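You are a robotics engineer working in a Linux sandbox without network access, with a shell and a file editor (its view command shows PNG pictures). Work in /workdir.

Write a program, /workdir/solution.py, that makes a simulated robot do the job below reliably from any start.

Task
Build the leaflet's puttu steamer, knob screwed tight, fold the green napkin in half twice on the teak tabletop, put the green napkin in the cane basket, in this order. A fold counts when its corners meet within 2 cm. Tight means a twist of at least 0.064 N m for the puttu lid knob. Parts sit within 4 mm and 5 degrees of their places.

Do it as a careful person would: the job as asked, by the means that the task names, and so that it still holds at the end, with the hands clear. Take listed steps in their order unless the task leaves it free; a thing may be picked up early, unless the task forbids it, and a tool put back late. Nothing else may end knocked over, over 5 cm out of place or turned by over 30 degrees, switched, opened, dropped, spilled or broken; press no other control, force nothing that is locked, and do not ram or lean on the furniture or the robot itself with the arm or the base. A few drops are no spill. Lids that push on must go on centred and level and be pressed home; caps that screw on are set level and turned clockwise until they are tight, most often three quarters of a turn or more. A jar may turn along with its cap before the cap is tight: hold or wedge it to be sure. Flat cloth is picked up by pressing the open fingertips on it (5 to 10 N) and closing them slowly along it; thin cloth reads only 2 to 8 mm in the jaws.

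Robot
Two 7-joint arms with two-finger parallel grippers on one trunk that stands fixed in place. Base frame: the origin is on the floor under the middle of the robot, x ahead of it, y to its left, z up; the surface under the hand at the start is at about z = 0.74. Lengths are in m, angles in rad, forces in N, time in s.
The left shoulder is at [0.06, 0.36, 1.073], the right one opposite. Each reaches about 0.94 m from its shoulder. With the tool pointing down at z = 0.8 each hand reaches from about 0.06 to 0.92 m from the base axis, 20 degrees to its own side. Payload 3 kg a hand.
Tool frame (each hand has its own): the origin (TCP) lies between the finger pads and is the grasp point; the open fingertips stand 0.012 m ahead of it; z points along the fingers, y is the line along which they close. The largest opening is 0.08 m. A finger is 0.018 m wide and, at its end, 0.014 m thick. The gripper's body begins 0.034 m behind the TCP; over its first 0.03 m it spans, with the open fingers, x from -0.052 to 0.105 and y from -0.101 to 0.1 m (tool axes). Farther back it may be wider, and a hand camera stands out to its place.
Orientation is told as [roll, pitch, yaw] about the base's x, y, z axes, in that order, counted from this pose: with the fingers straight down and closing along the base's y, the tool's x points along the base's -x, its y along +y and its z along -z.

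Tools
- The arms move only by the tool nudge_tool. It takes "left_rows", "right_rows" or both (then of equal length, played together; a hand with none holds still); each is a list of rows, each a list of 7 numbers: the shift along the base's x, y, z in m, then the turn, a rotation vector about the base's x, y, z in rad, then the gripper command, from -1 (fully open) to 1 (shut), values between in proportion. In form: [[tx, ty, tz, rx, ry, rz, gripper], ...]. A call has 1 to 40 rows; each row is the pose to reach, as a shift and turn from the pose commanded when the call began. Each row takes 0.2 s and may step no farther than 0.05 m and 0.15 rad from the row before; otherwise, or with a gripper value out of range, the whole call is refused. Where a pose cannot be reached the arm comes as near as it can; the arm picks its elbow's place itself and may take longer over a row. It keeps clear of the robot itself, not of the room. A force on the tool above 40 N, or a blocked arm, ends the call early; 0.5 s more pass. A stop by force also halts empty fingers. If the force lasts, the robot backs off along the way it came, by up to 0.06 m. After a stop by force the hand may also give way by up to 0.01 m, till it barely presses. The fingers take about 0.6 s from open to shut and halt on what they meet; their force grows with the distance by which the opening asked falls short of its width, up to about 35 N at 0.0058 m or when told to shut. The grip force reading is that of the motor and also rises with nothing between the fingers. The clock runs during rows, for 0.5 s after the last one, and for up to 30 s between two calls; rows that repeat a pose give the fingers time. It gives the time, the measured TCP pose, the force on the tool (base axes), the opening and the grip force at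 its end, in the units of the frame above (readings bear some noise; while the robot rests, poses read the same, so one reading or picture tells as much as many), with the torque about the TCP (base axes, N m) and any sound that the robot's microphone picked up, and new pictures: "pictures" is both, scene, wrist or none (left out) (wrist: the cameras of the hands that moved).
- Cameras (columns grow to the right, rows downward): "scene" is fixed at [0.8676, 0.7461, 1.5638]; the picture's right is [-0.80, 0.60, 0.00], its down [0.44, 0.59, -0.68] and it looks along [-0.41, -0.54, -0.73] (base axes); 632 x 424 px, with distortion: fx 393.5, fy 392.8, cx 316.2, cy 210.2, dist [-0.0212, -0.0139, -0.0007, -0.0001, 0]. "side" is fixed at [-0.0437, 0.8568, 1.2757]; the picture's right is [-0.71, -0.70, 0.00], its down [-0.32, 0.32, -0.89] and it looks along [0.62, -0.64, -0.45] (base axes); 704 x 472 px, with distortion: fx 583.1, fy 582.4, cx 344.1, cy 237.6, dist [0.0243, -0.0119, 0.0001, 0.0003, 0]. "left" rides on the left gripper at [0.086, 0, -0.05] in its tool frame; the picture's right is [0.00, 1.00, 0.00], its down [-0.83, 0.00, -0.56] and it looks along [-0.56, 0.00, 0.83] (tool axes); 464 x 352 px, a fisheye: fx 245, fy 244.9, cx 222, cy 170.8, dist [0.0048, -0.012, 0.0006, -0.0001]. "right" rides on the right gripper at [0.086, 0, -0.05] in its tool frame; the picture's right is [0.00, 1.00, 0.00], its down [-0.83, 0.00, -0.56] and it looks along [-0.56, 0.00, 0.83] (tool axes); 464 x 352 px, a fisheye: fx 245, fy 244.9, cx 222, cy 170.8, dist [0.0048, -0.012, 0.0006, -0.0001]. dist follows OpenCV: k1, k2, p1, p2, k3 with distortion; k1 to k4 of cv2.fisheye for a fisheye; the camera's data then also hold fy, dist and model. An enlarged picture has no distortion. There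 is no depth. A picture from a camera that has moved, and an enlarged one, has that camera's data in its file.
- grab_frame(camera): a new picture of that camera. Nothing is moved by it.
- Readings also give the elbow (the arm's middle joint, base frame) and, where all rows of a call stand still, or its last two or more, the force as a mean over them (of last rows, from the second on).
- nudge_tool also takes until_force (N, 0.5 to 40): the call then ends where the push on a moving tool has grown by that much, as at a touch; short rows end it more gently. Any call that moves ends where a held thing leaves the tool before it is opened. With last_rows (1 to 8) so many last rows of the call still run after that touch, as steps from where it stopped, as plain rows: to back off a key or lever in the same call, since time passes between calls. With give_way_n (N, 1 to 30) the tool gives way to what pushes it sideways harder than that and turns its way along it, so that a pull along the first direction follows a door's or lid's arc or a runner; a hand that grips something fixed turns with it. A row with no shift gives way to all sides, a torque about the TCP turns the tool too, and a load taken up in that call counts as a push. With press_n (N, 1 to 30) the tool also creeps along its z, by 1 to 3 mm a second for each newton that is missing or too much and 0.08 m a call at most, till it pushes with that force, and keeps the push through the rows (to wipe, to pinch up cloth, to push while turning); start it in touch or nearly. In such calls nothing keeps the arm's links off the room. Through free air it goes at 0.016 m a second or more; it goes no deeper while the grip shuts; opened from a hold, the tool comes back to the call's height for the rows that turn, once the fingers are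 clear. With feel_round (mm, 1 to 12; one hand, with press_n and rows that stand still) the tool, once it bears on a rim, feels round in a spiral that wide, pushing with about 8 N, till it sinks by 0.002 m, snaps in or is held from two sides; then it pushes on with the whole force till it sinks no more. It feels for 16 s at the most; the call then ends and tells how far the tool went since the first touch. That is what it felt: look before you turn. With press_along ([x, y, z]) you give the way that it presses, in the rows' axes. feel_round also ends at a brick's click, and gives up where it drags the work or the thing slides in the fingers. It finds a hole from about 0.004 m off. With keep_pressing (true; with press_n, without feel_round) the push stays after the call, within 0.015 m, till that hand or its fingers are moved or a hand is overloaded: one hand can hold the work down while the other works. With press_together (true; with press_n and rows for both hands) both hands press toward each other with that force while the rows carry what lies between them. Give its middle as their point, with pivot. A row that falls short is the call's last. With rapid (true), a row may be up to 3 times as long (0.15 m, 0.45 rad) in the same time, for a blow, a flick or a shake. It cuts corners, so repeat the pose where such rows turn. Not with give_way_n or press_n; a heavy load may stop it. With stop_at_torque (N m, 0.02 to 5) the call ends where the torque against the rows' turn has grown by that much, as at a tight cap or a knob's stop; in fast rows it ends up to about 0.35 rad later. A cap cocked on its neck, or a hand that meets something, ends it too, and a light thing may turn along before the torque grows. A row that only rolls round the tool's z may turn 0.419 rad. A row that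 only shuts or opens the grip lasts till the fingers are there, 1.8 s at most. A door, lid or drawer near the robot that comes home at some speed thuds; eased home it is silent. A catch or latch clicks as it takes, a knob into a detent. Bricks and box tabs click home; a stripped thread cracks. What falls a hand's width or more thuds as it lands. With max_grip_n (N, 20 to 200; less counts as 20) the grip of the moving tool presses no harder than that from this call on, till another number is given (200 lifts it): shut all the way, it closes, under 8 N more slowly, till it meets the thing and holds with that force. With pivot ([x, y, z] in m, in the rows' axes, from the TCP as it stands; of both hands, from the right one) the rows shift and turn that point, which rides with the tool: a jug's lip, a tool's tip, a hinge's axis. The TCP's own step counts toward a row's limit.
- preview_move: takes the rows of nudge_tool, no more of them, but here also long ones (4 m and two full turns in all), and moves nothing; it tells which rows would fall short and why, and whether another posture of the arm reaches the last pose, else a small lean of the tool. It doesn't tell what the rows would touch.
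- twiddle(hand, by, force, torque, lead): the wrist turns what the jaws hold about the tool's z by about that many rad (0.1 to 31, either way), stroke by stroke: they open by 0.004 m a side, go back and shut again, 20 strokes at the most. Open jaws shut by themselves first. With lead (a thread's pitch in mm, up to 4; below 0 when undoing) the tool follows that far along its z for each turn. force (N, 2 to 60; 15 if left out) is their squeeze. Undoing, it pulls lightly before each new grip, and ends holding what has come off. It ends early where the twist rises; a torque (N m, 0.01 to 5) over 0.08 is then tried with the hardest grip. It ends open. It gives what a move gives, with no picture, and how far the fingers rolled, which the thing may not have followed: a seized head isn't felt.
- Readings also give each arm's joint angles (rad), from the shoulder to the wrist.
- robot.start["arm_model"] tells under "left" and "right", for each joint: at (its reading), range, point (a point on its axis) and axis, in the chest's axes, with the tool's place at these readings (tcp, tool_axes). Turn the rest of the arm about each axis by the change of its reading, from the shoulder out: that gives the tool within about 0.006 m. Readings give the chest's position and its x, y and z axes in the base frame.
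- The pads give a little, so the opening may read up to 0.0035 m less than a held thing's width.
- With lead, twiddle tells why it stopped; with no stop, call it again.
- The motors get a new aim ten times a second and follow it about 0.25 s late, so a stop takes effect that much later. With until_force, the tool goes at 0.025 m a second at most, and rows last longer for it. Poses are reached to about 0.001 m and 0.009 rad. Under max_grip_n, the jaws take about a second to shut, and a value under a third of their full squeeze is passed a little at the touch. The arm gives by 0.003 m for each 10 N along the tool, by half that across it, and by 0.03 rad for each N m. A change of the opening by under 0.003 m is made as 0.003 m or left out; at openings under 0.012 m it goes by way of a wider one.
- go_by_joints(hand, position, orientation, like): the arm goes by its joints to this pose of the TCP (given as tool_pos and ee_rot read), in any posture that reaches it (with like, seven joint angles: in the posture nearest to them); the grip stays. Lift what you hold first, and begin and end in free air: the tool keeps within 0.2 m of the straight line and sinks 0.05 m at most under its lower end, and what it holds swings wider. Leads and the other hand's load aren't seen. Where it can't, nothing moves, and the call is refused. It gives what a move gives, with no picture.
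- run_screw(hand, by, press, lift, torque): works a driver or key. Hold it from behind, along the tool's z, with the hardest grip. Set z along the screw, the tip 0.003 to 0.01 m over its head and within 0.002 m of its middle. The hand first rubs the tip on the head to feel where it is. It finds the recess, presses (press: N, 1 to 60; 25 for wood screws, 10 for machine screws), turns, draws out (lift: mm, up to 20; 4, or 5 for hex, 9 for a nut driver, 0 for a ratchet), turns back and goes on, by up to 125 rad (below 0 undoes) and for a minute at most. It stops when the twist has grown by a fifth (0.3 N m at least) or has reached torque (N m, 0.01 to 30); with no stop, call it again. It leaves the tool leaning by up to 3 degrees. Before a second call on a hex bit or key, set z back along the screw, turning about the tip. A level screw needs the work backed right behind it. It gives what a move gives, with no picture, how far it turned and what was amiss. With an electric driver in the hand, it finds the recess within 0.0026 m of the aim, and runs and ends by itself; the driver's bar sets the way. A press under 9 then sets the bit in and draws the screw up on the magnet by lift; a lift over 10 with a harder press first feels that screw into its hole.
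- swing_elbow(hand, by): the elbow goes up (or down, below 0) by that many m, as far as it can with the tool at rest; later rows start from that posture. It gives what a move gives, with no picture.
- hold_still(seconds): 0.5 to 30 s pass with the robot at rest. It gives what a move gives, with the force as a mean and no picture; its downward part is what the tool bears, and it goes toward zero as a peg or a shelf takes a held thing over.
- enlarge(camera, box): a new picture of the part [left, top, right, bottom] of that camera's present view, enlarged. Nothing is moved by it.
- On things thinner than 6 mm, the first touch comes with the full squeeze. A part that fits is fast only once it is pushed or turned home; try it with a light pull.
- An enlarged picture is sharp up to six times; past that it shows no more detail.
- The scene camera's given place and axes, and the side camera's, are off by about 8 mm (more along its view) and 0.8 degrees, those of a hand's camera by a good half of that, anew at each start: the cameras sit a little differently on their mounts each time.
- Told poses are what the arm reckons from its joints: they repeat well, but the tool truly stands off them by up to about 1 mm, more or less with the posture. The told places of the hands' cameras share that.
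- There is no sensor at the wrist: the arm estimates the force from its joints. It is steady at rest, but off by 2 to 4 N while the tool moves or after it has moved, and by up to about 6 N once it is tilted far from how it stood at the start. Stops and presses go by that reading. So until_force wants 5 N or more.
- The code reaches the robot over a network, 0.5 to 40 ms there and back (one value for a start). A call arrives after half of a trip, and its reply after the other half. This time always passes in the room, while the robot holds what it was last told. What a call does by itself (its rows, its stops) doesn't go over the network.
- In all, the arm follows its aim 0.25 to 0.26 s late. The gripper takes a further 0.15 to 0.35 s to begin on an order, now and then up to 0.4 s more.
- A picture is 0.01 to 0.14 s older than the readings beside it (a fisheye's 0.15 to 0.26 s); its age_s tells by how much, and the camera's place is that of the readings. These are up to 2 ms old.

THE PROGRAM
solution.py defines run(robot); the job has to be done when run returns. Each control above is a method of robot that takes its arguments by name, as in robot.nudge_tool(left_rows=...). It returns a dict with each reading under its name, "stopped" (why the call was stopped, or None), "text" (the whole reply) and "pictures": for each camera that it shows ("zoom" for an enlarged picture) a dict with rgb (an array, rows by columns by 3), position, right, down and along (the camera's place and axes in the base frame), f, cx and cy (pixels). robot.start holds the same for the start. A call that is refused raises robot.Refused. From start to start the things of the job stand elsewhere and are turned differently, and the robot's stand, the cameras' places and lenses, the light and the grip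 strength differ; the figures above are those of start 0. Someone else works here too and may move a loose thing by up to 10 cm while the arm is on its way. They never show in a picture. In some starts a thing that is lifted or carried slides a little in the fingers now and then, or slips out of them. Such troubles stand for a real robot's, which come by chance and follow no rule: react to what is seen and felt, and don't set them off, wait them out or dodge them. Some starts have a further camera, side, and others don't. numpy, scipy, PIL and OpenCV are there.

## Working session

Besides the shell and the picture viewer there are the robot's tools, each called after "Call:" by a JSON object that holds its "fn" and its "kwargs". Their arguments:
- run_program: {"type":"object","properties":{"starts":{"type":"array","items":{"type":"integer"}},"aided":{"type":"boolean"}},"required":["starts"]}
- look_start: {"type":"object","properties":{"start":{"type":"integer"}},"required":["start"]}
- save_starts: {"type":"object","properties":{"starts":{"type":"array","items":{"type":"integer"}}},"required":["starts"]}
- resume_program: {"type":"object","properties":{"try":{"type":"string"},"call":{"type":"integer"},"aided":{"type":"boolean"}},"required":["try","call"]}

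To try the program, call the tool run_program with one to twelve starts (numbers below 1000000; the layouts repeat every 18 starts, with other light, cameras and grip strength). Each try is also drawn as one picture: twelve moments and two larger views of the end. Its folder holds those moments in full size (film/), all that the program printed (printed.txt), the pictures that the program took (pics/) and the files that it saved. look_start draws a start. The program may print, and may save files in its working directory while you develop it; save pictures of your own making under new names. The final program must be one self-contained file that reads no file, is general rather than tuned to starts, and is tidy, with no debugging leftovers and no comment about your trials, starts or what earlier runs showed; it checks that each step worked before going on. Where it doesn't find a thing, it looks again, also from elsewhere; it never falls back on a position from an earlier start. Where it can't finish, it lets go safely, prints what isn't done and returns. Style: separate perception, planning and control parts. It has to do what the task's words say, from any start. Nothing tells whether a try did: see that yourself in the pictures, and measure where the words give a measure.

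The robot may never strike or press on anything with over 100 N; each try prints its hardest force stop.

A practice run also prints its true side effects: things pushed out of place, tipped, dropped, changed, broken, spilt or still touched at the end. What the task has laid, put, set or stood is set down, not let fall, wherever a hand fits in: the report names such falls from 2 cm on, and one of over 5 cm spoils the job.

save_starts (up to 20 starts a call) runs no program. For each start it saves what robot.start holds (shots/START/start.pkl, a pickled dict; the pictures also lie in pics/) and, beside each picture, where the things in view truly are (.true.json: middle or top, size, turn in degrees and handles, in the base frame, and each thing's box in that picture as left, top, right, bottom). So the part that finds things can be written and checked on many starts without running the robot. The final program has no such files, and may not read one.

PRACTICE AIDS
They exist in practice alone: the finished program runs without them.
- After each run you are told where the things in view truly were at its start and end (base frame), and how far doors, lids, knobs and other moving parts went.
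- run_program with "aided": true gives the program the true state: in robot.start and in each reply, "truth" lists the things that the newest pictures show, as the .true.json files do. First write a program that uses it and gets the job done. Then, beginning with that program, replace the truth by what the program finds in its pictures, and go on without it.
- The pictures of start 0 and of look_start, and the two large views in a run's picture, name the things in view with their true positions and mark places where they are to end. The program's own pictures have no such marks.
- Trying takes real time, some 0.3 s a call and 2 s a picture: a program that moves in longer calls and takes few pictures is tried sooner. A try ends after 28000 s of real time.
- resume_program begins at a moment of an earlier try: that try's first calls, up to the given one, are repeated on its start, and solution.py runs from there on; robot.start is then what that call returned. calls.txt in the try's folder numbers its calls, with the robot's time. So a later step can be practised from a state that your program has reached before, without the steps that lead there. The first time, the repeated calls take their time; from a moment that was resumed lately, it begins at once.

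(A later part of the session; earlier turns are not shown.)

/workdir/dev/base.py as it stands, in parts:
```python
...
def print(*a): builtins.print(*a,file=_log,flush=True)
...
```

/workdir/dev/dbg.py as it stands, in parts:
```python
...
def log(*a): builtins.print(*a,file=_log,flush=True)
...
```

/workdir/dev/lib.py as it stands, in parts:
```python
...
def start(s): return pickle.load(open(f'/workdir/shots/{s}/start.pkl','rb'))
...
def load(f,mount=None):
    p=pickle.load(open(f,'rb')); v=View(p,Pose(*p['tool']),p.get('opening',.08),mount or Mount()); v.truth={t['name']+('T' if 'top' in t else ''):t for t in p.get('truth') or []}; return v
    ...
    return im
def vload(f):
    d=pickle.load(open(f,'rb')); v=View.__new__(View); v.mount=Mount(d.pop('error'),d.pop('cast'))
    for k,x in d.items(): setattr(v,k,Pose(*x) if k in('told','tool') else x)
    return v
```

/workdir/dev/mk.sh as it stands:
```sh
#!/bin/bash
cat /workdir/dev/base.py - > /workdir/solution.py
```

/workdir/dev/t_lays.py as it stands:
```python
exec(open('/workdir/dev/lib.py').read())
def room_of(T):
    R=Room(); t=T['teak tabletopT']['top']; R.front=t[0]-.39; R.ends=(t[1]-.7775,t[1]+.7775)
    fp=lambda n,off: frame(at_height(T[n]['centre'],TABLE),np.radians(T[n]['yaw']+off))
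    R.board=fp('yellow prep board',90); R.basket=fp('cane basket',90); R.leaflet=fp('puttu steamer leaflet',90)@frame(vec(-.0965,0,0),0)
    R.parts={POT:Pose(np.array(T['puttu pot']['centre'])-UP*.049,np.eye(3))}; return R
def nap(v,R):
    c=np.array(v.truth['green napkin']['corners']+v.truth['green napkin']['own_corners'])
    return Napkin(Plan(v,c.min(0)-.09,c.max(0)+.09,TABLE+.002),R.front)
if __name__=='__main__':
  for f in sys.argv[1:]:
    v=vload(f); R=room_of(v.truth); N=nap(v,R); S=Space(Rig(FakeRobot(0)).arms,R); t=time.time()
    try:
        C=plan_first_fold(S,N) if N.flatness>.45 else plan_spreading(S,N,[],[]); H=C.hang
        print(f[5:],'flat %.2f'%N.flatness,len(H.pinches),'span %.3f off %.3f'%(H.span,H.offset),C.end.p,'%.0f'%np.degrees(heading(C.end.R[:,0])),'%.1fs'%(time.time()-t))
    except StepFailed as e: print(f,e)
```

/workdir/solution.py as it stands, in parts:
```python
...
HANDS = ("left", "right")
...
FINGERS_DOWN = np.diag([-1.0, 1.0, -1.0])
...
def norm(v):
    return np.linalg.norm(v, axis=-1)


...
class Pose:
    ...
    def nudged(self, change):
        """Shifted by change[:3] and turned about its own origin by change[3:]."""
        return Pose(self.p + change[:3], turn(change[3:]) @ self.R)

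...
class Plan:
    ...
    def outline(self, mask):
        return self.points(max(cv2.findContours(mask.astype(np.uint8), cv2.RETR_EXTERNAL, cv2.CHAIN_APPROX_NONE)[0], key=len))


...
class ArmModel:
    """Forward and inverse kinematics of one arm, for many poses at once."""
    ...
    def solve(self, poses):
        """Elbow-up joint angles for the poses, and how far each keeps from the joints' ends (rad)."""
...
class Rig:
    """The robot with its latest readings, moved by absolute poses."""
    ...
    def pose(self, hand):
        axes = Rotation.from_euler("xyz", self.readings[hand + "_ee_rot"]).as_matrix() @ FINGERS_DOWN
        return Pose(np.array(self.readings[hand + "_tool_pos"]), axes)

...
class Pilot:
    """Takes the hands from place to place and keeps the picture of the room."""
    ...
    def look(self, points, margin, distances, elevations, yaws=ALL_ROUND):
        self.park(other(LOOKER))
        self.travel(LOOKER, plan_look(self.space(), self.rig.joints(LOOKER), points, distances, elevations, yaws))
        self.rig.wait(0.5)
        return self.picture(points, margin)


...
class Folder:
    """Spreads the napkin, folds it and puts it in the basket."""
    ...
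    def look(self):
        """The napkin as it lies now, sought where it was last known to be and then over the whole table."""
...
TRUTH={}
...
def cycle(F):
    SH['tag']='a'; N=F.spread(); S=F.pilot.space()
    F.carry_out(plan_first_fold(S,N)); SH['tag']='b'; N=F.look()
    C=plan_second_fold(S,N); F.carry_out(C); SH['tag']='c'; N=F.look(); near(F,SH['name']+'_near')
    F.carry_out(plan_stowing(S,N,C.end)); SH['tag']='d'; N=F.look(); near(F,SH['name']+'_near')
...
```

```bash
cd /workdir && cat > dev/fake.py <<'E'
# kinematic stand-in for dry runs (needs the solution's names in scope)
import pickle
class Fake:
    class Refused(Exception): pass
    def __init__(s,n):
        s.start=pickle.load(open(f'/workdir/shots/{n}/start.pkl','rb')); s.g=Rig.__new__(Rig); s.r=dict(s.start); s.g.readings=s.r
        chest=Pose(np.array(s.r["chest position"]),np.array(s.r["chest axes"]).T); s.arms={h:ArmModel(s.start['arm_model'][h],chest) for h in HANDS}; s.held=lambda h,o:max(o,.002)
    def put(s,h,q):
        s.r[h+'_tool_pos']=q.p.tolist(); s.r[h+'_ee_rot']=Rotation.from_matrix(q.R@FINGERS_DOWN).as_euler('xyz').tolist(); s.r[h+'_joint angles']=s.arms[h].solve([q])[0][0].tolist()
    def reply(s,dt,stop=None):
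        s.r['time']=round(s.r['time']+dt,1); return {k:v for k,v in s.r.items() if k not in('pictures','arm_model','truth')}|{'stopped':stop,'text':'','pictures':s.start['pictures']}
    def nudge_tool(s,**k):
        for h in HANDS:
            if h+'_rows' not in k: continue
            a=np.array(k[h+'_rows']); p=np.r_[np.zeros((1,7)),a]; assert 1<=len(a)<=40 and np.abs(a[:,6]).max()<=1
            if norm(np.diff(p[:,:3],axis=0)).max()>.05: raise s.Refused('step too long')
            Rs=Rotation.from_rotvec(p[:,3:6])
            if (Rs[1:]*Rs[:-1].inv()).magnitude().max()>(.15 if norm(p[:,:5]).max()>.02 else .23): raise s.Refused('turn too long')
            s.put(h,s.g.pose(h).nudged(a[-1,:6])); s.r[h+'_grip_width']=s.held(h,(1-a[-1,6])*.04)
        return s.reply(.2*len(a)+.5,'stopped in row 1 (left hand): the force on the tool changed by as much as was asked' if 'until_force' in k else None)
    def go_by_joints(s,hand,position,orientation,like):
        s.put(hand,Pose(np.array(position),Rotation.from_euler('xyz',orientation).as_matrix()@FINGERS_DOWN)); return s.reply(2.5)
    def hold_still(s,seconds): return s.reply(seconds+.5)
    def grab_frame(s,camera): return s.reply(0)
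    def enlarge(s,camera,box): r=s.reply(0); r['pictures']={'zoom':s.start['pictures'][camera]}; return r
E
cat > tmp/dry.py <<'E'
import os; os.makedirs('/workdir/tmp/dry',exist_ok=True); os.chdir('/workdir/tmp/dry')
exec(open('/workdir/solution.py').read()); exec(open('/workdir/dev/fake.py').read())
src=open('/workdir/dev/lib.py').read(); exec(src[src.index('def vload'):])
src=open('/workdir/dev/t_lays.py').read(); exec(src[src.index('def room_of'):src.index('if __name__')])
files=iter(['028_start9/a0','028_start9/a4','028_start9/a5','028_start9/a6','032_start9/b0','032_start9/b1','032_start9/b2'])
P=Pilot(Fake(9)); P.rig.ncall=0
def _look(F):
    F.view=v=vload('/workdir/runs/%s.vw'%next(files)); TRUTH.update(v.truth); vars(P.room).update(vars(room_of(TRUTH))); N=nap(v,P.room); P.room.napkin=N.outline[::10]
    P.look(P.room.napkin,.07,(.52,.46),(1.5,1.35,1.2)); return N
cycle(Folder(P))
E
python3 tmp/dry.py; cut -c1-200 tmp/dry/log.txt | grep -v dist
```

```text
  #1 t=2.5 go_by_joints 
  #2 t=5.0 go_by_joints 
  #3 t=6.0 hold_still 
  #4 t=6.0 enlarge 
n01a share 0.21 flat 0.00 call 4 t 6.0 real 0 rect [0.2149 0.1901]
 PLAN n01a n 1 span 0.000 flip False lean 0.0 end [ 0.7647 -0.1122  0.74  ] ang -45 sweep -146 {'r': (0, 1)}
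  #5 t=8.5 go_by_joints 
  #6 t=11.0 go_by_joints 
  #7 t=12.1 nudge_tool 
  #8 t=13.2 nudge_tool 
  #9 t=14.5 nudge_tool 
  #10 t=16.2 nudge_tool 
  pinch [0.002] call 10
  #11 t=24.7 nudge_tool 
  #12 t=26.2 nudge_tool 
  #13 t=33.1 nudge_tool 
  #14 t=34.0 nudge_tool 
  #15 t=35.1 nudge_tool 
  #16 t=36.2 nudge_tool 
  #17 t=37.1 nudge_tool 
  #18 t=39.6 go_by_joints 
  #19 t=42.1 go_by_joints 
  #20 t=43.1 hold_still 
  #21 t=43.1 enlarge 
n02a share 0.38 flat 0.00 call 21 t 43.1 real 2 rect [0.4694 0.178 ]
 PLAN n02a n 2 span 0.296 flip False lean 0.0 end [ 0.55  -0.055  0.74 ] ang -90 sweep -115 {'l': (0, -1), 'r': (1, 1)}
  #22 t=45.6 go_by_joints 
  #23 t=48.1 go_by_joints 
  #24 t=49.4 nudge_tool 
  #25 t=50.5 nudge_tool 
  #26 t=51.8 nudge_tool 
  #27 t=53.5 nudge_tool 
  pinch [0.002, 0.002] call 27
  #28 t=61.4 nudge_tool 
  #29 t=64.3 nudge_tool 
  taut 0.296 -> 0.324
  #30 t=69.8 nudge_tool 
  #31 t=70.7 nudge_tool 
  #32 t=71.8 nudge_tool 
  #33 t=72.9 nudge_tool 
  #34 t=74.0 nudge_tool 
  #35 t=76.5 go_by_joints 
  #36 t=79.0 go_by_joints 
  #37 t=80.0 hold_still 
  #38 t=80.0 enlarge 
n03a share 0.82 flat 0.00 call 38 t 80.0 real 4 rect [0.363  0.3429]
 PLAN n03a n 2 span 0.320 flip False lean 0.0 end [0.409 0.095 0.74 ] ang -172 sweep -66 {'r': (0, -1), 'l': (1, 1)}
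  #39 t=82.5 go_by_joints 
  #40 t=85.0 go_by_joints 
  #41 t=86.3 nudge_tool 
  #42 t=87.4 nudge_tool 
  #43 t=88.7 nudge_tool 
  #44 t=90.4 nudge_tool 
  pinch [0.002, 0.002] call 44
  #45 t=97.3 nudge_tool 
  #46 t=99.8 nudge_tool 
  taut 0.320 -> 0.338
  #47 t=105.3 nudge_tool 
  #48 t=106.2 nudge_tool 
  #49 t=107.3 nudge_tool 
  #50 t=108.4 nudge_tool 
  #51 t=109.5 nudge_tool 
  #52 t=112.0 go_by_joints 
  #53 t=114.5 go_by_joints 
  #54 t=115.5 hold_still 
  #55 t=115.5 enlarge 
n04a share 0.93 flat 0.82 call 55 t 115.5 real 6 rect [0.357  0.3525]
 PLAN n04a n 2 span 0.336 flip False lean 0.0 end [0.537 0.152 0.74 ] ang 120 sweep -66 {'r': (0, -1), 'l': (1, -1)}
  #56 t=118.0 go_by_joints 
  #57 t=120.5 go_by_joints 
  #58 t=121.8 nudge_tool 
  #59 t=122.9 nudge_tool 
  #60 t=124.2 nudge_tool 
  #61 t=125.9 nudge_tool 
  pinch [0.002, 0.002] call 61
  #62 t=130.8 nudge_tool 
  #63 t=134.3 nudge_tool 
  #64 t=135.4 nudge_tool 
  #65 t=136.5 nudge_tool 
  #66 t=137.6 nudge_tool 
  #67 t=140.1 go_by_joints 
  #68 t=142.6 go_by_joints 
  #69 t=143.6 hold_still 
  #70 t=143.6 enlarge 
n05b share 0.49 flat 0.00 call 70 t 143.6 real 7 rect [0.3637 0.1833]
 PLAN n05b n 2 span 0.147 flip True lean 0.0 end [0.5731 0.1198 0.74  ] ang 15 sweep -14 {'l': (0, -1), 'r': (1, 1)}
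  #71 t=146.1 go_by_joints 
  #72 t=148.6 go_by_joints 
  #73 t=149.9 nudge_tool 
  #74 t=151.0 nudge_tool 
  #75 t=152.3 nudge_tool 
  #76 t=154.0 nudge_tool 
  pinch [0.002, 0.002] call 76
  #77 t=157.9 nudge_tool 
  #78 t=161.4 nudge_tool 
  #79 t=162.5 nudge_tool 
  #80 t=163.6 nudge_tool 
  #81 t=164.7 nudge_tool 
  #82 t=167.2 go_by_joints 
  #83 t=169.7 go_by_joints 
  #84 t=170.7 hold_still 
  #85 t=170.7 enlarge 
n06c share 0.27 flat 0.00 call 85 t 170.7 real 9 rect [0.2171 0.2027]
  #86 t=173.2 go_by_joints 
  #87 t=174.2 hold_still 
  #88 t=174.2 enlarge 
 PLAN n06c n 2 span 0.161 flip False lean 0.0 end [ 0.597  -0.2377  0.745 ] ang 2 sweep -13 {'l': (0, -1), 'r': (1, 1)}
  #89 t=176.7 go_by_joints 
  #90 t=179.2 go_by_joints 
  #91 t=180.5 nudge_tool 
  #92 t=181.6 nudge_tool 
  #93 t=182.9 nudge_tool 
  #94 t=184.6 nudge_tool 
  pinch [0.002, 0.002] call 94
  #95 t=189.3 nudge_tool 
  #96 t=192.6 nudge_tool 
  #97 t=193.7 nudge_tool 
  #98 t=194.8 nudge_tool 
  #99 t=195.9 nudge_tool 
  #100 t=198.4 go_by_joints 
  #101 t=200.9 go_by_joints 
  #102 t=201.9 hold_still 
  #103 t=201.9 enlarge 
n07d share 0.26 flat 0.00 call 103 t 201.9 real 10 rect [0.2209 0.197 ]
  #104 t=204.4 go_by_joints 
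  #105 t=205.4 hold_still 
  #106 t=205.4 enlarge 
```

Call:
{"fn": "run_program", "kwargs": {"starts": [0,1,2,3,4,5,6,7,9,11,13,16], "aided": true}}

```text
start 0: the program ran to its end; ended at 477 s after 185 calls; force stops 0; side effects: none; picture: runs/034_start0/film.png
truly, at the start (base frame, m): puttu pot middle [0.541, 0.308, 0.799], turned -25.0 degrees; steam nozzle middle [0.374, 0.277, 0.772], turned 92.0 degrees; sieve disc middle [0.659, 0.395, 0.764], turned 101.0 degrees; puttu cup lid middle [0.563, 0.477, 0.77], turned -167.0 degrees; puttu cup middle [0.405, 0.494, 0.781], turned 59.0 degrees; puttu lid knob middle [0.397, 0.352, 0.759], turned -100.0 degrees; green napkin middle [0.493, -0.021, 0.764], its own corners [[0.524, -0.028, 0.741], [0.47, 0.065, 0.741], [0.427, 0.028, 0.757], [0.575, -0.16, 0.754]], 18% lying open; teak tabletop top [0.685, 0.003, 0.74], turned -90.0 degrees; cane basket top [0.485, -0.307, 0.745], turned -97.0 degrees; yellow prep board middle [0.497, 0.361, 0.745], turned -88.0 degrees; puttu steamer leaflet middle [0.845, 0.402, 0.873], turned -75.0 degrees; cane basket middle [0.485, -0.307, 0.757], turned -97.0 degrees
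truly, at the end (base frame, m): puttu pot middle [0.54, 0.692, 0.789], turned -25.0 degrees; steam nozzle middle [0.374, 0.277, 0.772], turned 92.0 degrees; sieve disc middle [0.659, 0.395, 0.764], turned 101.0 degrees; puttu cup lid middle [0.563, 0.477, 0.77], turned -167.0 degrees; puttu cup middle [0.405, 0.494, 0.781], turned 59.0 degrees; puttu lid knob middle [0.397, 0.352, 0.759], turned -100.0 degrees; green napkin middle [0.539, 0.067, 0.753], its own corners [[0.571, -0.002, 0.741], [0.562, -0.001, 0.741], [0.549, -0.011, 0.745], [0.602, 0.004, 0.741]], 17% lying open; teak tabletop top [0.685, 0.003, 0.74], turned -90.0 degrees; cane basket top [0.488, -0.318, 0.745], turned -100.0 degrees; yellow prep board middle [0.497, 0.361, 0.745], turned -88.0 degrees; cane basket middle [0.488, -0.318, 0.757], turned -100.0 degrees; puttu steamer leaflet middle [0.845, 0.402, 0.873], turned -75.0 degrees

start 1: the program ran to its end; ended at 459 s after 180 calls; force stops 0; side effects: none; picture: runs/034_start1/film.png
truly, at the start (base frame, m): puttu pot middle [0.554, 0.429, 0.799], turned -33.0 degrees; steam nozzle middle [0.418, 0.459, 0.772], turned 89.0 degrees; sieve disc middle [0.722, 0.517, 0.761], turned 92.0 degrees; puttu cup lid middle [0.609, 0.65, 0.77], turned -153.0 degrees; puttu cup middle [0.465, 0.613, 0.781], turned 179.0 degrees; puttu lid knob middle [0.409, 0.549, 0.759], turned 89.0 degrees; green napkin middle [0.589, 0.264, 0.764], its own corners [[0.602, 0.25, 0.742], [0.609, 0.36, 0.741], [0.546, 0.336, 0.743], [0.598, 0.119, 0.747]], 18% lying open; teak tabletop top [0.735, 0.203, 0.74], turned -90.0 degrees; cane basket top [0.511, -0.165, 0.745], turned -77.0 degrees; yellow prep board middle [0.544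, 0.537, 0.745], turned -91.0 degrees; cane basket middle [0.511, -0.165, 0.757], turned -77.0 degrees
truly, at the end (base frame, m): puttu pot middle [0.439, 0.844, 0.789], turned -28.0 degrees; steam nozzle middle [0.418, 0.459, 0.772], turned 89.0 degrees; sieve disc middle [0.722, 0.517, 0.761], turned 92.0 degrees; puttu cup lid middle [0.609, 0.65, 0.77], turned -153.0 degrees; puttu cup middle [0.465, 0.614, 0.781], turned 179.0 degrees; puttu lid knob middle [0.409, 0.549, 0.759], turned 89.0 degrees; green napkin middle [0.578, 0.193, 0.742], its own corners [[0.759, 0.353, 0.75], [0.436, 0.342, 0.764], [0.416, 0.017, 0.741], [0.709, 0.037, 0.741]], 92% lying open; teak tabletop top [0.735, 0.203, 0.74], turned -90.0 degrees; cane basket top [0.511, -0.165, 0.745], turned -77.0 degrees; yellow prep board middle [0.544, 0.538, 0.745], turned -91.0 degrees; cane basket middle [0.511, -0.165, 0.757], turned -77.0 degrees

start 2: the program ran to its end; ended at 484 s after 172 calls; force stops 0; side effects: none; picture: runs/034_start2/film.png
truly, at the start (base frame, m): puttu pot middle [0.541, 0.332, 0.799], turned -93.0 degrees; steam nozzle middle [0.411, 0.259, 0.77], turned -131.0 degrees; sieve disc middle [0.662, 0.271, 0.764], turned -3.0 degrees; puttu cup lid middle [0.65, 0.476, 0.77], turned -144.0 degrees; puttu cup middle [0.468, 0.471, 0.781], turned 177.0 degrees; puttu lid knob middle [0.695, 0.349, 0.759], turned 121.0 degrees; green napkin middle [0.605, 0.083, 0.763], its own corners [[0.636, 0.076, 0.74], [0.596, 0.179, 0.741], [0.554, 0.149, 0.754], [0.68, -0.015, 0.743]], 20% lying open; teak tabletop top [0.735, 0.053, 0.74], turned -90.0 degrees; cane basket top [0.551, -0.253, 0.745], turned -101.0 degrees; yellow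 prep board middle [0.544, 0.392, 0.745], turned -93.0 degrees; cane basket middle [0.551, -0.253, 0.757], turned -101.0 degrees
truly, at the end (base frame, m): puttu pot middle [0.557, 0.721, 0.789], turned -92.0 degrees; steam nozzle middle [0.411, 0.259, 0.77], turned -131.0 degrees; sieve disc middle [0.663, 0.271, 0.764], turned -3.0 degrees; puttu cup lid middle [0.65, 0.476, 0.77], turned -144.0 degrees; puttu cup middle [0.468, 0.471, 0.781], turned 177.0 degrees; puttu lid knob middle [0.695, 0.349, 0.759], turned 121.0 degrees; green napkin middle [0.655, -0.011, 0.749], its own corners [[0.439, 0.093, 0.741], [0.725, 0.041, 0.741], [0.82, -0.159, 0.741], [0.661, -0.05, 0.741]], 41% lying open; teak tabletop top [0.735, 0.053, 0.74], turned -90.0 degrees; cane basket top [0.551, -0.253, 0.745], turned -101.0 degrees; cane basket middle [0.551, -0.253, 0.757], turned -101.0 degrees; yellow prep board middle [0.544, 0.392, 0.745], turned -93.0 degrees
Spreading the napkin: the napkin slipped out of the fingers.
Spreading the napkin: a hand did not get to its place (out of reach).

start 3: the program ran to its end; ended at 851 s after 329 calls; force stops 0; side effects: none; picture: runs/034_start3/film.png
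truly, at the start (base frame, m): puttu pot middle [0.482, 0.342, 0.799], turned -89.0 degrees; steam nozzle middle [0.348, 0.291, 0.772], turned -76.0 degrees; sieve disc middle [0.622, 0.361, 0.764], turned 5.0 degrees; puttu cup lid middle [0.543, 0.541, 0.768], turned 137.0 degrees; puttu cup middle [0.367, 0.497, 0.781], turned 173.0 degrees; puttu lid knob middle [0.387, 0.388, 0.759], turned 102.0 degrees; green napkin middle [0.569, 0.015, 0.762], its own corners [[0.592, 0.004, 0.741], [0.597, 0.109, 0.741], [0.552, 0.096, 0.742], [0.497, -0.102, 0.741]], 22% lying open; teak tabletop top [0.685, 0.053, 0.74], turned -90.0 degrees; cane basket top [0.53, -0.283, 0.745], turned -83.0 degrees; yellow prep board middle [0.481, 0.402, 0.745], turned -89.0 degrees; cane basket middle [0.53, -0.283, 0.757], turned -83.0 degrees
truly, at the end (base frame, m): puttu pot middle [0.393, 0.729, 0.789], turned -91.0 degrees; steam nozzle middle [0.348, 0.291, 0.772], turned -76.0 degrees; sieve disc middle [0.622, 0.361, 0.764], turned 5.0 degrees; puttu cup lid middle [0.543, 0.541, 0.768], turned 137.0 degrees; puttu cup middle [0.367, 0.497, 0.781], turned 173.0 degrees; puttu lid knob middle [0.387, 0.388, 0.759], turned 102.0 degrees; green napkin middle [0.646, 0.059, 0.742], its own corners [[0.762, 0.257, 0.746], [0.48, 0.187, 0.741], [0.514, -0.144, 0.75], [0.792, -0.063, 0.742]], 92% lying open; teak tabletop top [0.685, 0.053, 0.74], turned -90.0 degrees; cane basket top [0.531, -0.287, 0.745], turned -85.0 degrees; puttu steamer leaflet middle [0.887, 0.481, 0.873], turned -74.0 degrees; yellow prep board middle [0.481, 0.402, 0.745], turned -89.0 degrees; cane basket middle [0.531, -0.287, 0.757], turned -85.0 degrees
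Spreading the napkin: a hand did not get to its place (out of reach).
Spreading the napkin: go_by_joints was refused: it found no way there; nothing moved.

start 4: the program ran to its end; ended at 821 s after 311 calls; force stops 0; side effects: none; picture: runs/034_start4/film.png
truly, at the start (base frame, m): puttu pot middle [0.436, 0.377, 0.799], turned -89.0 degrees; steam nozzle middle [0.293, 0.362, 0.772], turned -133.0 degrees; sieve disc middle [0.595, 0.319, 0.764], turned 137.0 degrees; puttu cup lid middle [0.579, 0.486, 0.77], turned -108.0 degrees; puttu cup middle [0.362, 0.573, 0.781], turned 54.0 degrees; puttu lid knob middle [0.3, 0.446, 0.759], turned 91.0 degrees; green napkin middle [0.431, 0.057, 0.762], its own corners [[0.456, 0.057, 0.741], [0.423, 0.158, 0.741], [0.382, 0.112, 0.771], [0.447, -0.089, 0.741]], 23% lying open; teak tabletop top [0.635, 0.103, 0.74], turned -90.0 degrees; cane basket top [0.417, -0.27, 0.745], turned -77.0 degrees; yellow prep board middle [0.435, 0.437, 0.745], turned -89.0 degrees; puttu steamer leaflet middle [0.785, 0.503, 0.873], turned -97.0 degrees
truly, at the end (base frame, m): puttu pot middle [0.524, 0.768, 0.789], turned -92.0 degrees; steam nozzle middle [0.293, 0.362, 0.772], turned -133.0 degrees; sieve disc middle [0.595, 0.319, 0.764], turned 137.0 degrees; puttu cup lid middle [0.579, 0.486, 0.77], turned -108.0 degrees; puttu cup middle [0.362, 0.573, 0.781], turned 54.0 degrees; puttu lid knob middle [0.3, 0.446, 0.759], turned 91.0 degrees; green napkin middle [0.464, 0.06, 0.745], its own corners [[0.263, -0.036, 0.753], [0.56, -0.097, 0.757], [0.645, 0.155, 0.741], [0.332, 0.113, 0.742]], 68% lying open; teak tabletop top [0.635, 0.103, 0.74], turned -90.0 degrees; cane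 basket top [0.417, -0.27, 0.745], turned -77.0 degrees; cane basket middle [0.417, -0.27, 0.757], turned -77.0 degrees; yellow prep board middle [0.435, 0.437, 0.745], turned -89.0 degrees
Spreading the napkin: go_by_joints was refused: it found no way there; nothing moved.
Spreading the napkin: go_by_joints was refused: it found no way there; nothing moved.

start 5: the program ran to its end; ended at 471 s after 181 calls; force stops 4, the hardest at 50 N; side effects: none; picture: runs/034_start5/film.png
truly, at the start (base frame, m): puttu pot middle [0.574, 0.43, 0.799], turned 26.0 degrees; steam nozzle middle [0.416, 0.428, 0.772], turned 41.0 degrees; sieve disc middle [0.715, 0.513, 0.764], turned -10.0 degrees; puttu cup lid middle [0.68, 0.638, 0.77], turned -54.0 degrees; puttu cup middle [0.506, 0.624, 0.781], turned 25.0 degrees; puttu lid knob middle [0.445, 0.526, 0.759], turned 91.0 degrees; green napkin middle [0.624, 0.117, 0.765], its own corners [[0.627, 0.113, 0.741], [0.631, 0.212, 0.741], [0.575, 0.182, 0.768], [0.641, -0.019, 0.797]], 18% lying open; teak tabletop top [0.785, 0.153, 0.74], turned -90.0 degrees; cane basket top [0.651, -0.132, 0.745], turned -107.0 degrees; cane basket middle [0.651, -0.132, 0.757], turned -107.0 degrees; yellow prep board middle [0.58, 0.518, 0.745], turned -89.0 degrees
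truly, at the end (base frame, m): puttu pot middle [0.495, 0.8, 0.789], turned 25.0 degrees; steam nozzle middle [0.416, 0.428, 0.772], turned 41.0 degrees; sieve disc middle [0.715, 0.513, 0.764], turned -10.0 degrees; puttu cup lid middle [0.68, 0.638, 0.77], turned -54.0 degrees; puttu cup middle [0.506, 0.623, 0.781], turned 25.0 degrees; puttu lid knob middle [0.445, 0.526, 0.759], turned 91.0 degrees; green napkin middle [0.671, 0.2, 0.743], its own corners [[0.712, 0.004, 0.753], [0.842, 0.31, 0.759], [0.591, 0.421, 0.751], [0.47, 0.097, 0.741]], 84% lying open; teak tabletop top [0.785, 0.153, 0.74], turned -90.0 degrees; cane basket top [0.651, -0.135, 0.745], turned -107.0 degrees; cane basket middle [0.651, -0.135, 0.757], turned -107.0 degrees; puttu steamer leaflet middle [0.905, 0.608, 0.873], turned -94.0 degrees; yellow prep board middle [0.58, 0.518, 0.745], turned -89.0 degrees
Spreading the napkin: a hand did not get to its place (stopped in row 1 (left hand): the force on the tool passed its limit at 50 N (the readings are from after the stop); the commanded pose is now the measured one).
Spreading the napkin: a hand did not get to its place (stopped in row 32 (left hand): the force on the tool passed its limit at 40 N (the readings are from after the stop); the commanded pose is now the measured one).
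Spreading the napkin: a hand did not get to its place (stopped in row 1 (right hand): the force on the tool passed its limit at 40 N (the readings are from after the stop); the commanded pose is now the measured one).

start 6: the program ran to its end; ended at 485 s after 187 calls; force stops 0; side effects: none; picture: runs/034_start6/film.png
truly, at the start (base frame, m): puttu pot middle [0.529, 0.281, 0.799], turned 168.0 degrees; steam nozzle middle [0.344, 0.236, 0.772], turned 178.0 degrees; sieve disc middle [0.643, 0.299, 0.764], turned 45.0 degrees; puttu cup lid middle [0.604, 0.462, 0.77], turned 48.0 degrees; puttu cup middle [0.43, 0.474, 0.781], turned -150.0 degrees; puttu lid knob middle [0.367, 0.347, 0.759], turned -88.0 degrees; green napkin middle [0.537, -0.062, 0.766], its own corners [[0.569, -0.07, 0.74], [0.563, 0.037, 0.741], [0.505, 0.014, 0.749], [0.549, -0.2, 0.756]], 22% lying open; teak tabletop top [0.685, 0.003, 0.74], turned -90.0 degrees; cane basket top [0.482, -0.298, 0.745], turned -86.0 degrees; yellow prep board middle [0.484, 0.35, 0.745], turned -94.0 degrees; cane basket middle [0.482, -0.298, 0.757], turned -86.0 degrees
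truly, at the end (base frame, m): puttu pot middle [0.566, 0.677, 0.789], turned 177.0 degrees; steam nozzle middle [0.344, 0.236, 0.772], turned 178.0 degrees; sieve disc middle [0.643, 0.299, 0.764], turned 45.0 degrees; puttu cup lid middle [0.604, 0.462, 0.77], turned 48.0 degrees; puttu cup middle [0.43, 0.474, 0.781], turned -150.0 degrees; puttu lid knob middle [0.367, 0.347, 0.759], turned -88.0 degrees; green napkin middle [0.617, 0.002, 0.742], its own corners [[0.823, 0.103, 0.742], [0.522, 0.202, 0.741], [0.414, -0.065, 0.744], [0.73, -0.171, 0.744]], 86% lying open; teak tabletop top [0.685, 0.003, 0.74], turned -90.0 degrees; cane basket top [0.482, -0.298, 0.745], turned -86.0 degrees; puttu steamer leaflet middle [0.913, 0.323, 0.873], turned -79.0 degrees; cane basket middle [0.482, -0.298, 0.757], turned -86.0 degrees; yellow prep board middle [0.484, 0.35, 0.745], turned -94.0 degrees
Spreading the napkin: a hand did not get to its place (out of reach).

start 7: the program ran to its end; ended at 467 s after 166 calls; force stops 1, the hardest at 40 N; side effects: none; picture: runs/034_start7/film.png
truly, at the start (base frame, m): puttu pot middle [0.539, 0.467, 0.799], turned 95.0 degrees; steam nozzle middle [0.403, 0.416, 0.769], turned 111.0 degrees; sieve disc middle [0.542, 0.584, 0.764], turned -88.0 degrees; puttu cup lid middle [0.628, 0.636, 0.77], turned 92.0 degrees; puttu cup middle [0.484, 0.662, 0.781], turned -1.0 degrees; puttu lid knob middle [0.652, 0.565, 0.759], turned 10.0 degrees; green napkin middle [0.527, 0.17, 0.763], its own corners [[0.538, 0.153, 0.741], [0.572, 0.247, 0.741], [0.508, 0.251, 0.741], [0.486, 0.023, 0.778]], 20% lying open; teak tabletop top [0.735, 0.203, 0.74], turned -90.0 degrees; cane basket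 top [0.522, -0.086, 0.745], turned -80.0 degrees; cane basket middle [0.522, -0.086, 0.757], turned -80.0 degrees; yellow prep board middle [0.536, 0.563, 0.745], turned -88.0 degrees
truly, at the end (base frame, m): puttu pot middle [0.44, 0.851, 0.789], turned 95.0 degrees; steam nozzle middle [0.403, 0.416, 0.769], turned 111.0 degrees; sieve disc middle [0.542, 0.584, 0.764], turned -88.0 degrees; puttu cup lid middle [0.628, 0.636, 0.77], turned 92.0 degrees; puttu cup middle [0.484, 0.662, 0.781], turned -1.0 degrees; puttu lid knob middle [0.652, 0.565, 0.759], turned 10.0 degrees; green napkin middle [0.659, 0.215, 0.744], its own corners [[0.442, 0.107, 0.743], [0.729, 0.064, 0.741], [0.74, 0.291, 0.741], [0.58, 0.4, 0.761]], 81% lying open; teak tabletop top [0.735, 0.203, 0.74], turned -90.0 degrees; cane basket top [0.522, -0.086, 0.745], turned -80.0 degrees; cane basket middle [0.522, -0.086, 0.757], turned -80.0 degrees
Spreading the napkin: a hand did not get to its place (out of reach).

start 9: the program ran to its end; ended at 531 s after 188 calls; force stops 0; side effects: none; picture: runs/034_start9/film.png
truly, at the start (base frame, m): puttu pot middle [0.572, 0.367, 0.799], turned 49.0 degrees; steam nozzle middle [0.427, 0.366, 0.772], turned 94.0 degrees; sieve disc middle [0.71, 0.441, 0.764], turned 108.0 degrees; puttu cup lid middle [0.626, 0.566, 0.77], turned -162.0 degrees; puttu cup middle [0.486, 0.523, 0.781], turned -176.0 degrees; puttu lid knob middle [0.378, 0.434, 0.759], turned -135.0 degrees; green napkin middle [0.516, 0.071, 0.76], its own corners [[0.542, 0.069, 0.741], [0.518, 0.167, 0.741], [0.463, 0.123, 0.759], [0.549, -0.071, 0.741]], 21% lying open; teak tabletop top [0.735, 0.103, 0.74], turned -90.0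 degrees; cane basket top [0.532, -0.24, 0.745], turned -88.0 degrees; cane basket middle [0.532, -0.24, 0.757], turned -88.0 degrees; yellow prep board middle [0.546, 0.455, 0.745], turned -86.0 degrees
truly, at the end (base frame, m): puttu pot middle [0.443, 0.783, 0.789], turned 48.0 degrees; steam nozzle middle [0.427, 0.366, 0.772], turned 94.0 degrees; sieve disc middle [0.71, 0.441, 0.764], turned 108.0 degrees; puttu cup lid middle [0.626, 0.566, 0.77], turned -162.0 degrees; puttu cup middle [0.486, 0.523, 0.781], turned -176.0 degrees; puttu lid knob middle [0.378, 0.434, 0.759], turned -135.0 degrees; green napkin middle [0.524, 0.101, 0.742], its own corners [[0.406, -0.075, 0.766], [0.692, -0.065, 0.741], [0.687, 0.28, 0.741], [0.408, 0.26, 0.762]], 84% lying open; teak tabletop top [0.735, 0.103, 0.74], turned -90.0 degrees; cane basket top [0.532, -0.24, 0.745], turned -88.0 degrees; cane basket middle [0.532, -0.24, 0.757], turned -88.0 degrees; yellow prep board middle [0.546, 0.455, 0.745], turned -86.0 degrees
Spreading the napkin: a hand did not get to its place (out of reach).

start 11: the program ran to its end; ended at 451 s after 164 calls; force stops 7, the hardest at 40 N; side effects: none; picture: runs/034_start11/film.png
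truly, at the start (base frame, m): puttu pot middle [0.536, 0.422, 0.799], turned -92.0 degrees; steam nozzle middle [0.377, 0.369, 0.772], turned -154.0 degrees; sieve disc middle [0.696, 0.388, 0.764], turned 109.0 degrees; puttu cup lid middle [0.629, 0.564, 0.77], turned 78.0 degrees; puttu cup middle [0.49, 0.593, 0.781], turned -117.0 degrees; puttu lid knob middle [0.406, 0.48, 0.759], turned -18.0 degrees; green napkin middle [0.537, 0.09, 0.763], its own corners [[0.554, 0.08, 0.741], [0.578, 0.192, 0.741], [0.528, 0.176, 0.755], [0.504, -0.038, 0.745]], 23% lying open; teak tabletop top [0.735, 0.153, 0.74], turned -90.0 degrees; cane basket top [0.553, -0.131, 0.745], turned -89.0 degrees; cane basket middle [0.553, -0.131, 0.757], turned -89.0 degrees; yellow prep board middle [0.538, 0.482, 0.745], turned -92.0 degrees
truly, at the end (base frame, m): puttu pot middle [0.444, 0.811, 0.789], turned -92.0 degrees; steam nozzle middle [0.377, 0.369, 0.772], turned -154.0 degrees; sieve disc middle [0.696, 0.388, 0.764], turned 109.0 degrees; puttu cup lid middle [0.629, 0.564, 0.77], turned 78.0 degrees; puttu cup middle [0.49, 0.593, 0.781], turned -117.0 degrees; puttu lid knob middle [0.406, 0.48, 0.759], turned -18.0 degrees; green napkin middle [0.493, 0.211, 0.748], its own corners [[0.582, 0.437, 0.761], [0.473, 0.189, 0.743], [0.352, 0.037, 0.746], [0.484, 0.238, 0.741]], 43% lying open; teak tabletop top [0.735, 0.153, 0.74], turned -90.0 degrees; cane basket top [0.561, -0.139, 0.745], turned -89.0 degrees; yellow prep board middle [0.538, 0.482, 0.745], turned -92.0 degrees; puttu steamer leaflet middle [0.951, 0.49, 0.873], turned -105.0 degrees
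Spreading the napkin: a hand did not get to its place (stopped in row 32 (left hand): the force on the tool passed its limit at 40 N (the readings are from after the stop); the commanded pose is now the measured one).
Spreading the napkin: a hand did not get to its place (stopped in row 32 (left hand): the force on the tool passed its limit at 40 N (the readings are from after the stop); the commanded pose is now the measured one).
Spreading the napkin: a hand did not get to its place (stopped in row 32 (left hand): the force on the tool passed its limit at 40 N (the readings are from after the stop); the commanded pose is now the measured one).
Spreading the napkin: a hand did not get to its place (stopped in row 32 (left hand): the force on the tool passed its limit at 40 N (the readings are from after the stop); the commanded pose is now the measured one).
Spreading the napkin: a hand did not get to its place (stopped in row 32 (left hand): the force on the tool passed its limit at 40 N (the readings are from after the stop); the commanded pose is now the measured one).
Spreading the napkin: a hand did not get to its place (stopped in row 32 (left hand): the force on the tool passed its limit at 40 N (the readings are from after the stop); the commanded pose is now the measured one).
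Spreading the napkin: a hand did not get to its place (stopped in row 32 (left hand): the force on the tool passed its limit at 40 N (the readings are from after the stop); the commanded pose is now the measured one).

start 13: the program ran to its end; ended at 729 s after 284 calls; force stops 0; side effects: none; picture: runs/034_start13/film.png
truly, at the start (base frame, m): puttu pot middle [0.502, 0.342, 0.799], turned 16.0 degrees; steam nozzle middle [0.346, 0.318, 0.772], turned -48.0 degrees; sieve disc middle [0.624, 0.39, 0.764], turned -156.0 degrees; puttu cup lid middle [0.618, 0.549, 0.77], turned -38.0 degrees; puttu cup middle [0.325, 0.561, 0.781], turned 98.0 degrees; puttu lid knob middle [0.396, 0.593, 0.752], turned 5.0 degrees; green napkin middle [0.551, 0.118, 0.766], its own corners [[0.583, 0.115, 0.741], [0.552, 0.223, 0.741], [0.504, 0.175, 0.768], [0.573, -0.035, 0.746]], 19% lying open; teak tabletop top [0.685, 0.103, 0.74], turned -90.0 degrees; cane basket top [0.469, -0.217, 0.745], turned -103.0 degrees; yellow prep board middle [0.496, 0.441, 0.745], turned -88.0 degrees; cane basket middle [0.469, -0.217, 0.757], turned -103.0 degrees
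truly, at the end (base frame, m): puttu pot middle [0.512, 0.769, 0.789], turned 18.0 degrees; steam nozzle middle [0.346, 0.318, 0.772], turned -48.0 degrees; sieve disc middle [0.624, 0.39, 0.764], turned -156.0 degrees; puttu cup lid middle [0.618, 0.549, 0.77], turned -38.0 degrees; puttu cup middle [0.325, 0.561, 0.781], turned 98.0 degrees; puttu lid knob middle [0.396, 0.593, 0.752], turned 5.0 degrees; green napkin middle [0.615, 0.109, 0.75], its own corners [[0.615, 0.147, 0.741], [0.821, 0.135, 0.741], [0.648, 0.086, 0.741], [0.422, 0.147, 0.768]], 49% lying open; teak tabletop top [0.685, 0.103, 0.74], turned -90.0 degrees; cane basket top [0.471, -0.217, 0.745], turned -103.0 degrees; puttu steamer leaflet middle [0.856, 0.505, 0.873], turned -106.0 degrees; cane basket middle [0.471, -0.217, 0.757], turned -103.0 degrees
Spreading the napkin: a hand did not get to its place (out of reach).

start 16: the program ran to its end; ended at 385 s after 187 calls; force stops 0; side effects: green napkin on the floor; picture: runs/034_start16/film.png
truly, at the start (base frame, m): puttu pot middle [0.469, 0.363, 0.799], turned 178.0 degrees; steam nozzle middle [0.337, 0.349, 0.772], turned -133.0 degrees; sieve disc middle [0.649, 0.443, 0.764], turned 110.0 degrees; puttu cup lid middle [0.576, 0.571, 0.77], turned 149.0 degrees; puttu cup middle [0.404, 0.566, 0.781], turned -74.0 degrees; puttu lid knob middle [0.32, 0.468, 0.759], turned -145.0 degrees; green napkin middle [0.502, 0.124, 0.765], its own corners [[0.527, 0.111, 0.741], [0.502, 0.224, 0.741], [0.442, 0.183, 0.774], [0.534, -0.045, 0.743]], 21% lying open; teak tabletop top [0.685, 0.103, 0.74], turned -90.0 degrees; cane basket top [0.502, -0.266, 0.745], turned -87.0 degrees; yellow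 prep board middle [0.489, 0.456, 0.745], turned -87.0 degrees; puttu steamer leaflet middle [0.822, 0.495, 0.873], turned -87.0 degrees; cane basket middle [0.502, -0.266, 0.757], turned -87.0 degrees
truly, at the end (base frame, m): puttu pot middle [0.51, 0.786, 0.789], turned 178.0 degrees; steam nozzle middle [0.337, 0.349, 0.772], turned -133.0 degrees; sieve disc middle [0.649, 0.443, 0.764], turned 110.0 degrees; puttu cup lid middle [0.576, 0.571, 0.77], turned 149.0 degrees; puttu cup middle [0.404, 0.566, 0.781], turned -74.0 degrees; puttu lid knob middle [0.32, 0.468, 0.759], turned -145.0 degrees; green napkin middle [0.282, 0.12, 0.02], its own corners [[0.248, 0.089, 0.012], [0.242, 0.043, 0.021], [0.215, 0.263, 0.001], [0.276, 0.135, 0.001]], 21% lying open; teak tabletop top [0.685, 0.103, 0.74], turned -90.0 degrees; cane basket top [0.502, -0.266, 0.745], turned -87.0 degrees; cane basket middle [0.502, -0.266, 0.757], turned -87.0 degrees
Spreading the napkin: a hand did not get to its place (out of reach).
Spreading the napkin: a hand did not get to its place (out of reach).
Spreading the napkin: a hand did not get to its place (out of reach).
Spreading the napkin: a hand did not get to its place (out of reach).
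```

```bash
cd /workdir; cat > dev/sum.py <<'E'
import sys,glob,re
for d in sorted(glob.glob('/workdir/runs/%s_start*'%sys.argv[1]),key=lambda d:int(d.split('start')[-1])):
    out=[]
    for l in open(d+'/log.txt'):
        m=re.match(r'(n\d+)([a-d]) dist (\{.*?\})',l)
        if m: D=eval(m[3])
        m=re.match(r'(n\d+)([a-d]) share (\S+) flat (\S+)',l)
        if m:
            v=sorted(D.values())
            out.append({'a':'%s:%s%s'%(m[1][1:],m[3][1:],'/'+m[4][1:] if float(m[4]) else ''),'b':'B(%d,%d)'%(v[0],v[1]),'c':'C(%d)'%v[-1],'d':'D(%d)'%v[-1]}[m[2]])
        if 'FAILED' in l: out.append('!'+l.strip()[:70]+'!')
        if '40 N' in l: out.append('!40N '+l.split()[0])
        if l.startswith(('end','Traceback')) or 'Error' in l: out.append(l.strip())
    print(d.split('start')[-1],' '.join(out))
E
python3 dev/sum.py 034
```

```text
0 01:.18 02:.43 03:.71 04:.40 05:.35 06:.92/.08 07:.92/.74 B(6,19) C(41) !FAILED a hand did not get to its place (out of reach)! !CYCLE FAILED a hand did not get to its place (out of reach) ['File "so! end t 477.1 real 1732
1 01:.18 02:.39 03:.78 04:.88 05:.93 06:.94/.24 07:.95 08:.93 09:.93 !CYCLE FAILED the napkin could not be spread flat ['File "solution.py",! end t 459.4 real 1608
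2 01:.19 !FAILED the napkin slipped out of the fingers! 02:.21 03:.33 04:.45 05:.47 !FAILED a hand did not get to its place (out of reach)! 06:.47 07:.37 08:.41 09:.36 !CYCLE FAILED the napkin could not be spread flat ['File "solution.py",! end t 484.4 real 1553
3 01:.21 02:.40 03:.59 !FAILED a hand did not get to its place (out of reach)! 04:.59 05:.57 06:.93 07:.94/.09 !FAILED go_by_joints was refused: it found no way there; nothing moved! 08:.94/.11 09:.92/.14 !CYCLE FAILED the napkin could not be spread flat ['File "solution.py",! 10:.89 11:.89 12:.91 13:.94/.05 14:.93 15:.94/.28 16:.93 17:.92 18:.94 !CYCLE FAILED the napkin could not be spread flat ['File "solution.py",! end t 851.4 real 2853
4 01:.23 02:.39 03:.49 !FAILED go_by_joints was refused: it found no way there; nothing moved! 04:.49 05:.35 06:.46 07:.49 !FAILED go_by_joints was refused: it found no way there; nothing moved! 08:.49 09:.30 !CYCLE FAILED the napkin could not be spread flat ['File "solution.py",! 10:.37 11:.71 12:.66 13:.69 14:.92 15:.88 16:.69 17:.81 18:.81 !CYCLE FAILED the napkin could not be spread flat ['File "solution.py",! end t 821.4 real 2878
5 01:.18 !FAILED a hand did not get to its place (stopped in row 1 (left hand): ! 02:.28 !40N #53 !FAILED a hand did not get to its place (stopped in row 32 (left hand):! !40N FAILED 03:.27 04:.37 05:.36 06:.61 !40N #121 !FAILED a hand did not get to its place (stopped in row 1 (right hand):! !40N FAILED 07:.87 08:.84 09:.87 !CYCLE FAILED the napkin could not be spread flat ['File "solution.py",! end t 471.4 real 1693
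6 01:.24 02:.49 03:.80 04:.88/.18 !FAILED a hand did not get to its place (out of reach)! 05:.42 06:.86 07:.84 08:.84 09:.84 !CYCLE FAILED the napkin could not be spread flat ['File "solution.py",! end t 484.9 real 1671
7 01:.20 02:.22 03:.57 04:.60 05:.68 06:.63 07:.42 !40N #133 08:.83 09:.80 !FAILED a hand did not get to its place (out of reach)! !CYCLE FAILED the napkin could not be spread flat ['File "solution.py",! end t 467.4 real 1571
9 01:.21 02:.24 03:.32 04:.26 05:.29 !FAILED a hand did not get to its place (out of reach)! 06:.30 07:.38 08:.39 09:.90/.17 !CYCLE FAILED the napkin could not be spread flat ['File "solution.py",! end t 530.8 real 1893
11 01:.24 !40N #38 !FAILED a hand did not get to its place (stopped in row 32 (left hand):! !40N FAILED 02:.42 03:.66 !40N #72 !FAILED a hand did not get to its place (stopped in row 32 (left hand):! !40N FAILED 04:.50 !40N #86 !FAILED a hand did not get to its place (stopped in row 32 (left hand):! !40N FAILED 05:.45 !40N #100 !FAILED a hand did not get to its place (stopped in row 32 (left hand):! !40N FAILED 06:.42 !40N #114 !FAILED a hand did not get to its place (stopped in row 32 (left hand):! !40N FAILED 07:.35 !40N #128 !FAILED a hand did not get to its place (stopped in row 32 (left hand):! !40N FAILED 08:.37 09:.32 !40N #161 !FAILED a hand did not get to its place (stopped in row 32 (left hand):! !40N FAILED !CYCLE FAILED the napkin could not be spread flat ['File "solution.py",! end t 450.5 real 1695
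13 01:.19 02:.40 03:.72 04:.92/.53 B(6,15) C(95) D(195) 08:.30 09:.20 10:.39 11:.32 12:.35 13:.32 14:.37 15:.49 !FAILED a hand did not get to its place (out of reach)! 16:.49 !CYCLE FAILED the napkin could not be spread flat ['File "solution.py",! end t 728.6 real 2684
16 01:.20 02:.49 !FAILED a hand did not get to its place (out of reach)! 03:.49 04:.44 !FAILED a hand did not get to its place (out of reach)! 05:.20 06:.29 07:.41 !FAILED a hand did not get to its place (out of reach)! 08:.16 !FAILED a hand did not get to its place (out of reach)! !CYCLE FAILED the napkin is not in sight ['File "solution.py", line 166! !CYCLE FAILED the napkin is not in sight ['File "solution.py", line 166! !CYCLE FAILED the napkin is not in sight ['File "solution.py", line 166! !CYCLE FAILED the napkin is not in sight ['File "solution.py", line 166! !CYCLE FAILED the napkin is not in sight ['File "solution.py", line 166! !CYCLE FAILED the napkin is not in sight ['File "solution.py", line 166! !CYCLE FAILED the napkin is not in sight ['File "solution.py", line 166! !CYCLE FAILED the napkin is not in sight ['File "solution.py", line 166! !CYCLE FAILED the napkin is not in sight ['File "solution.py", line 166! end t 385.1 real 1505
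```

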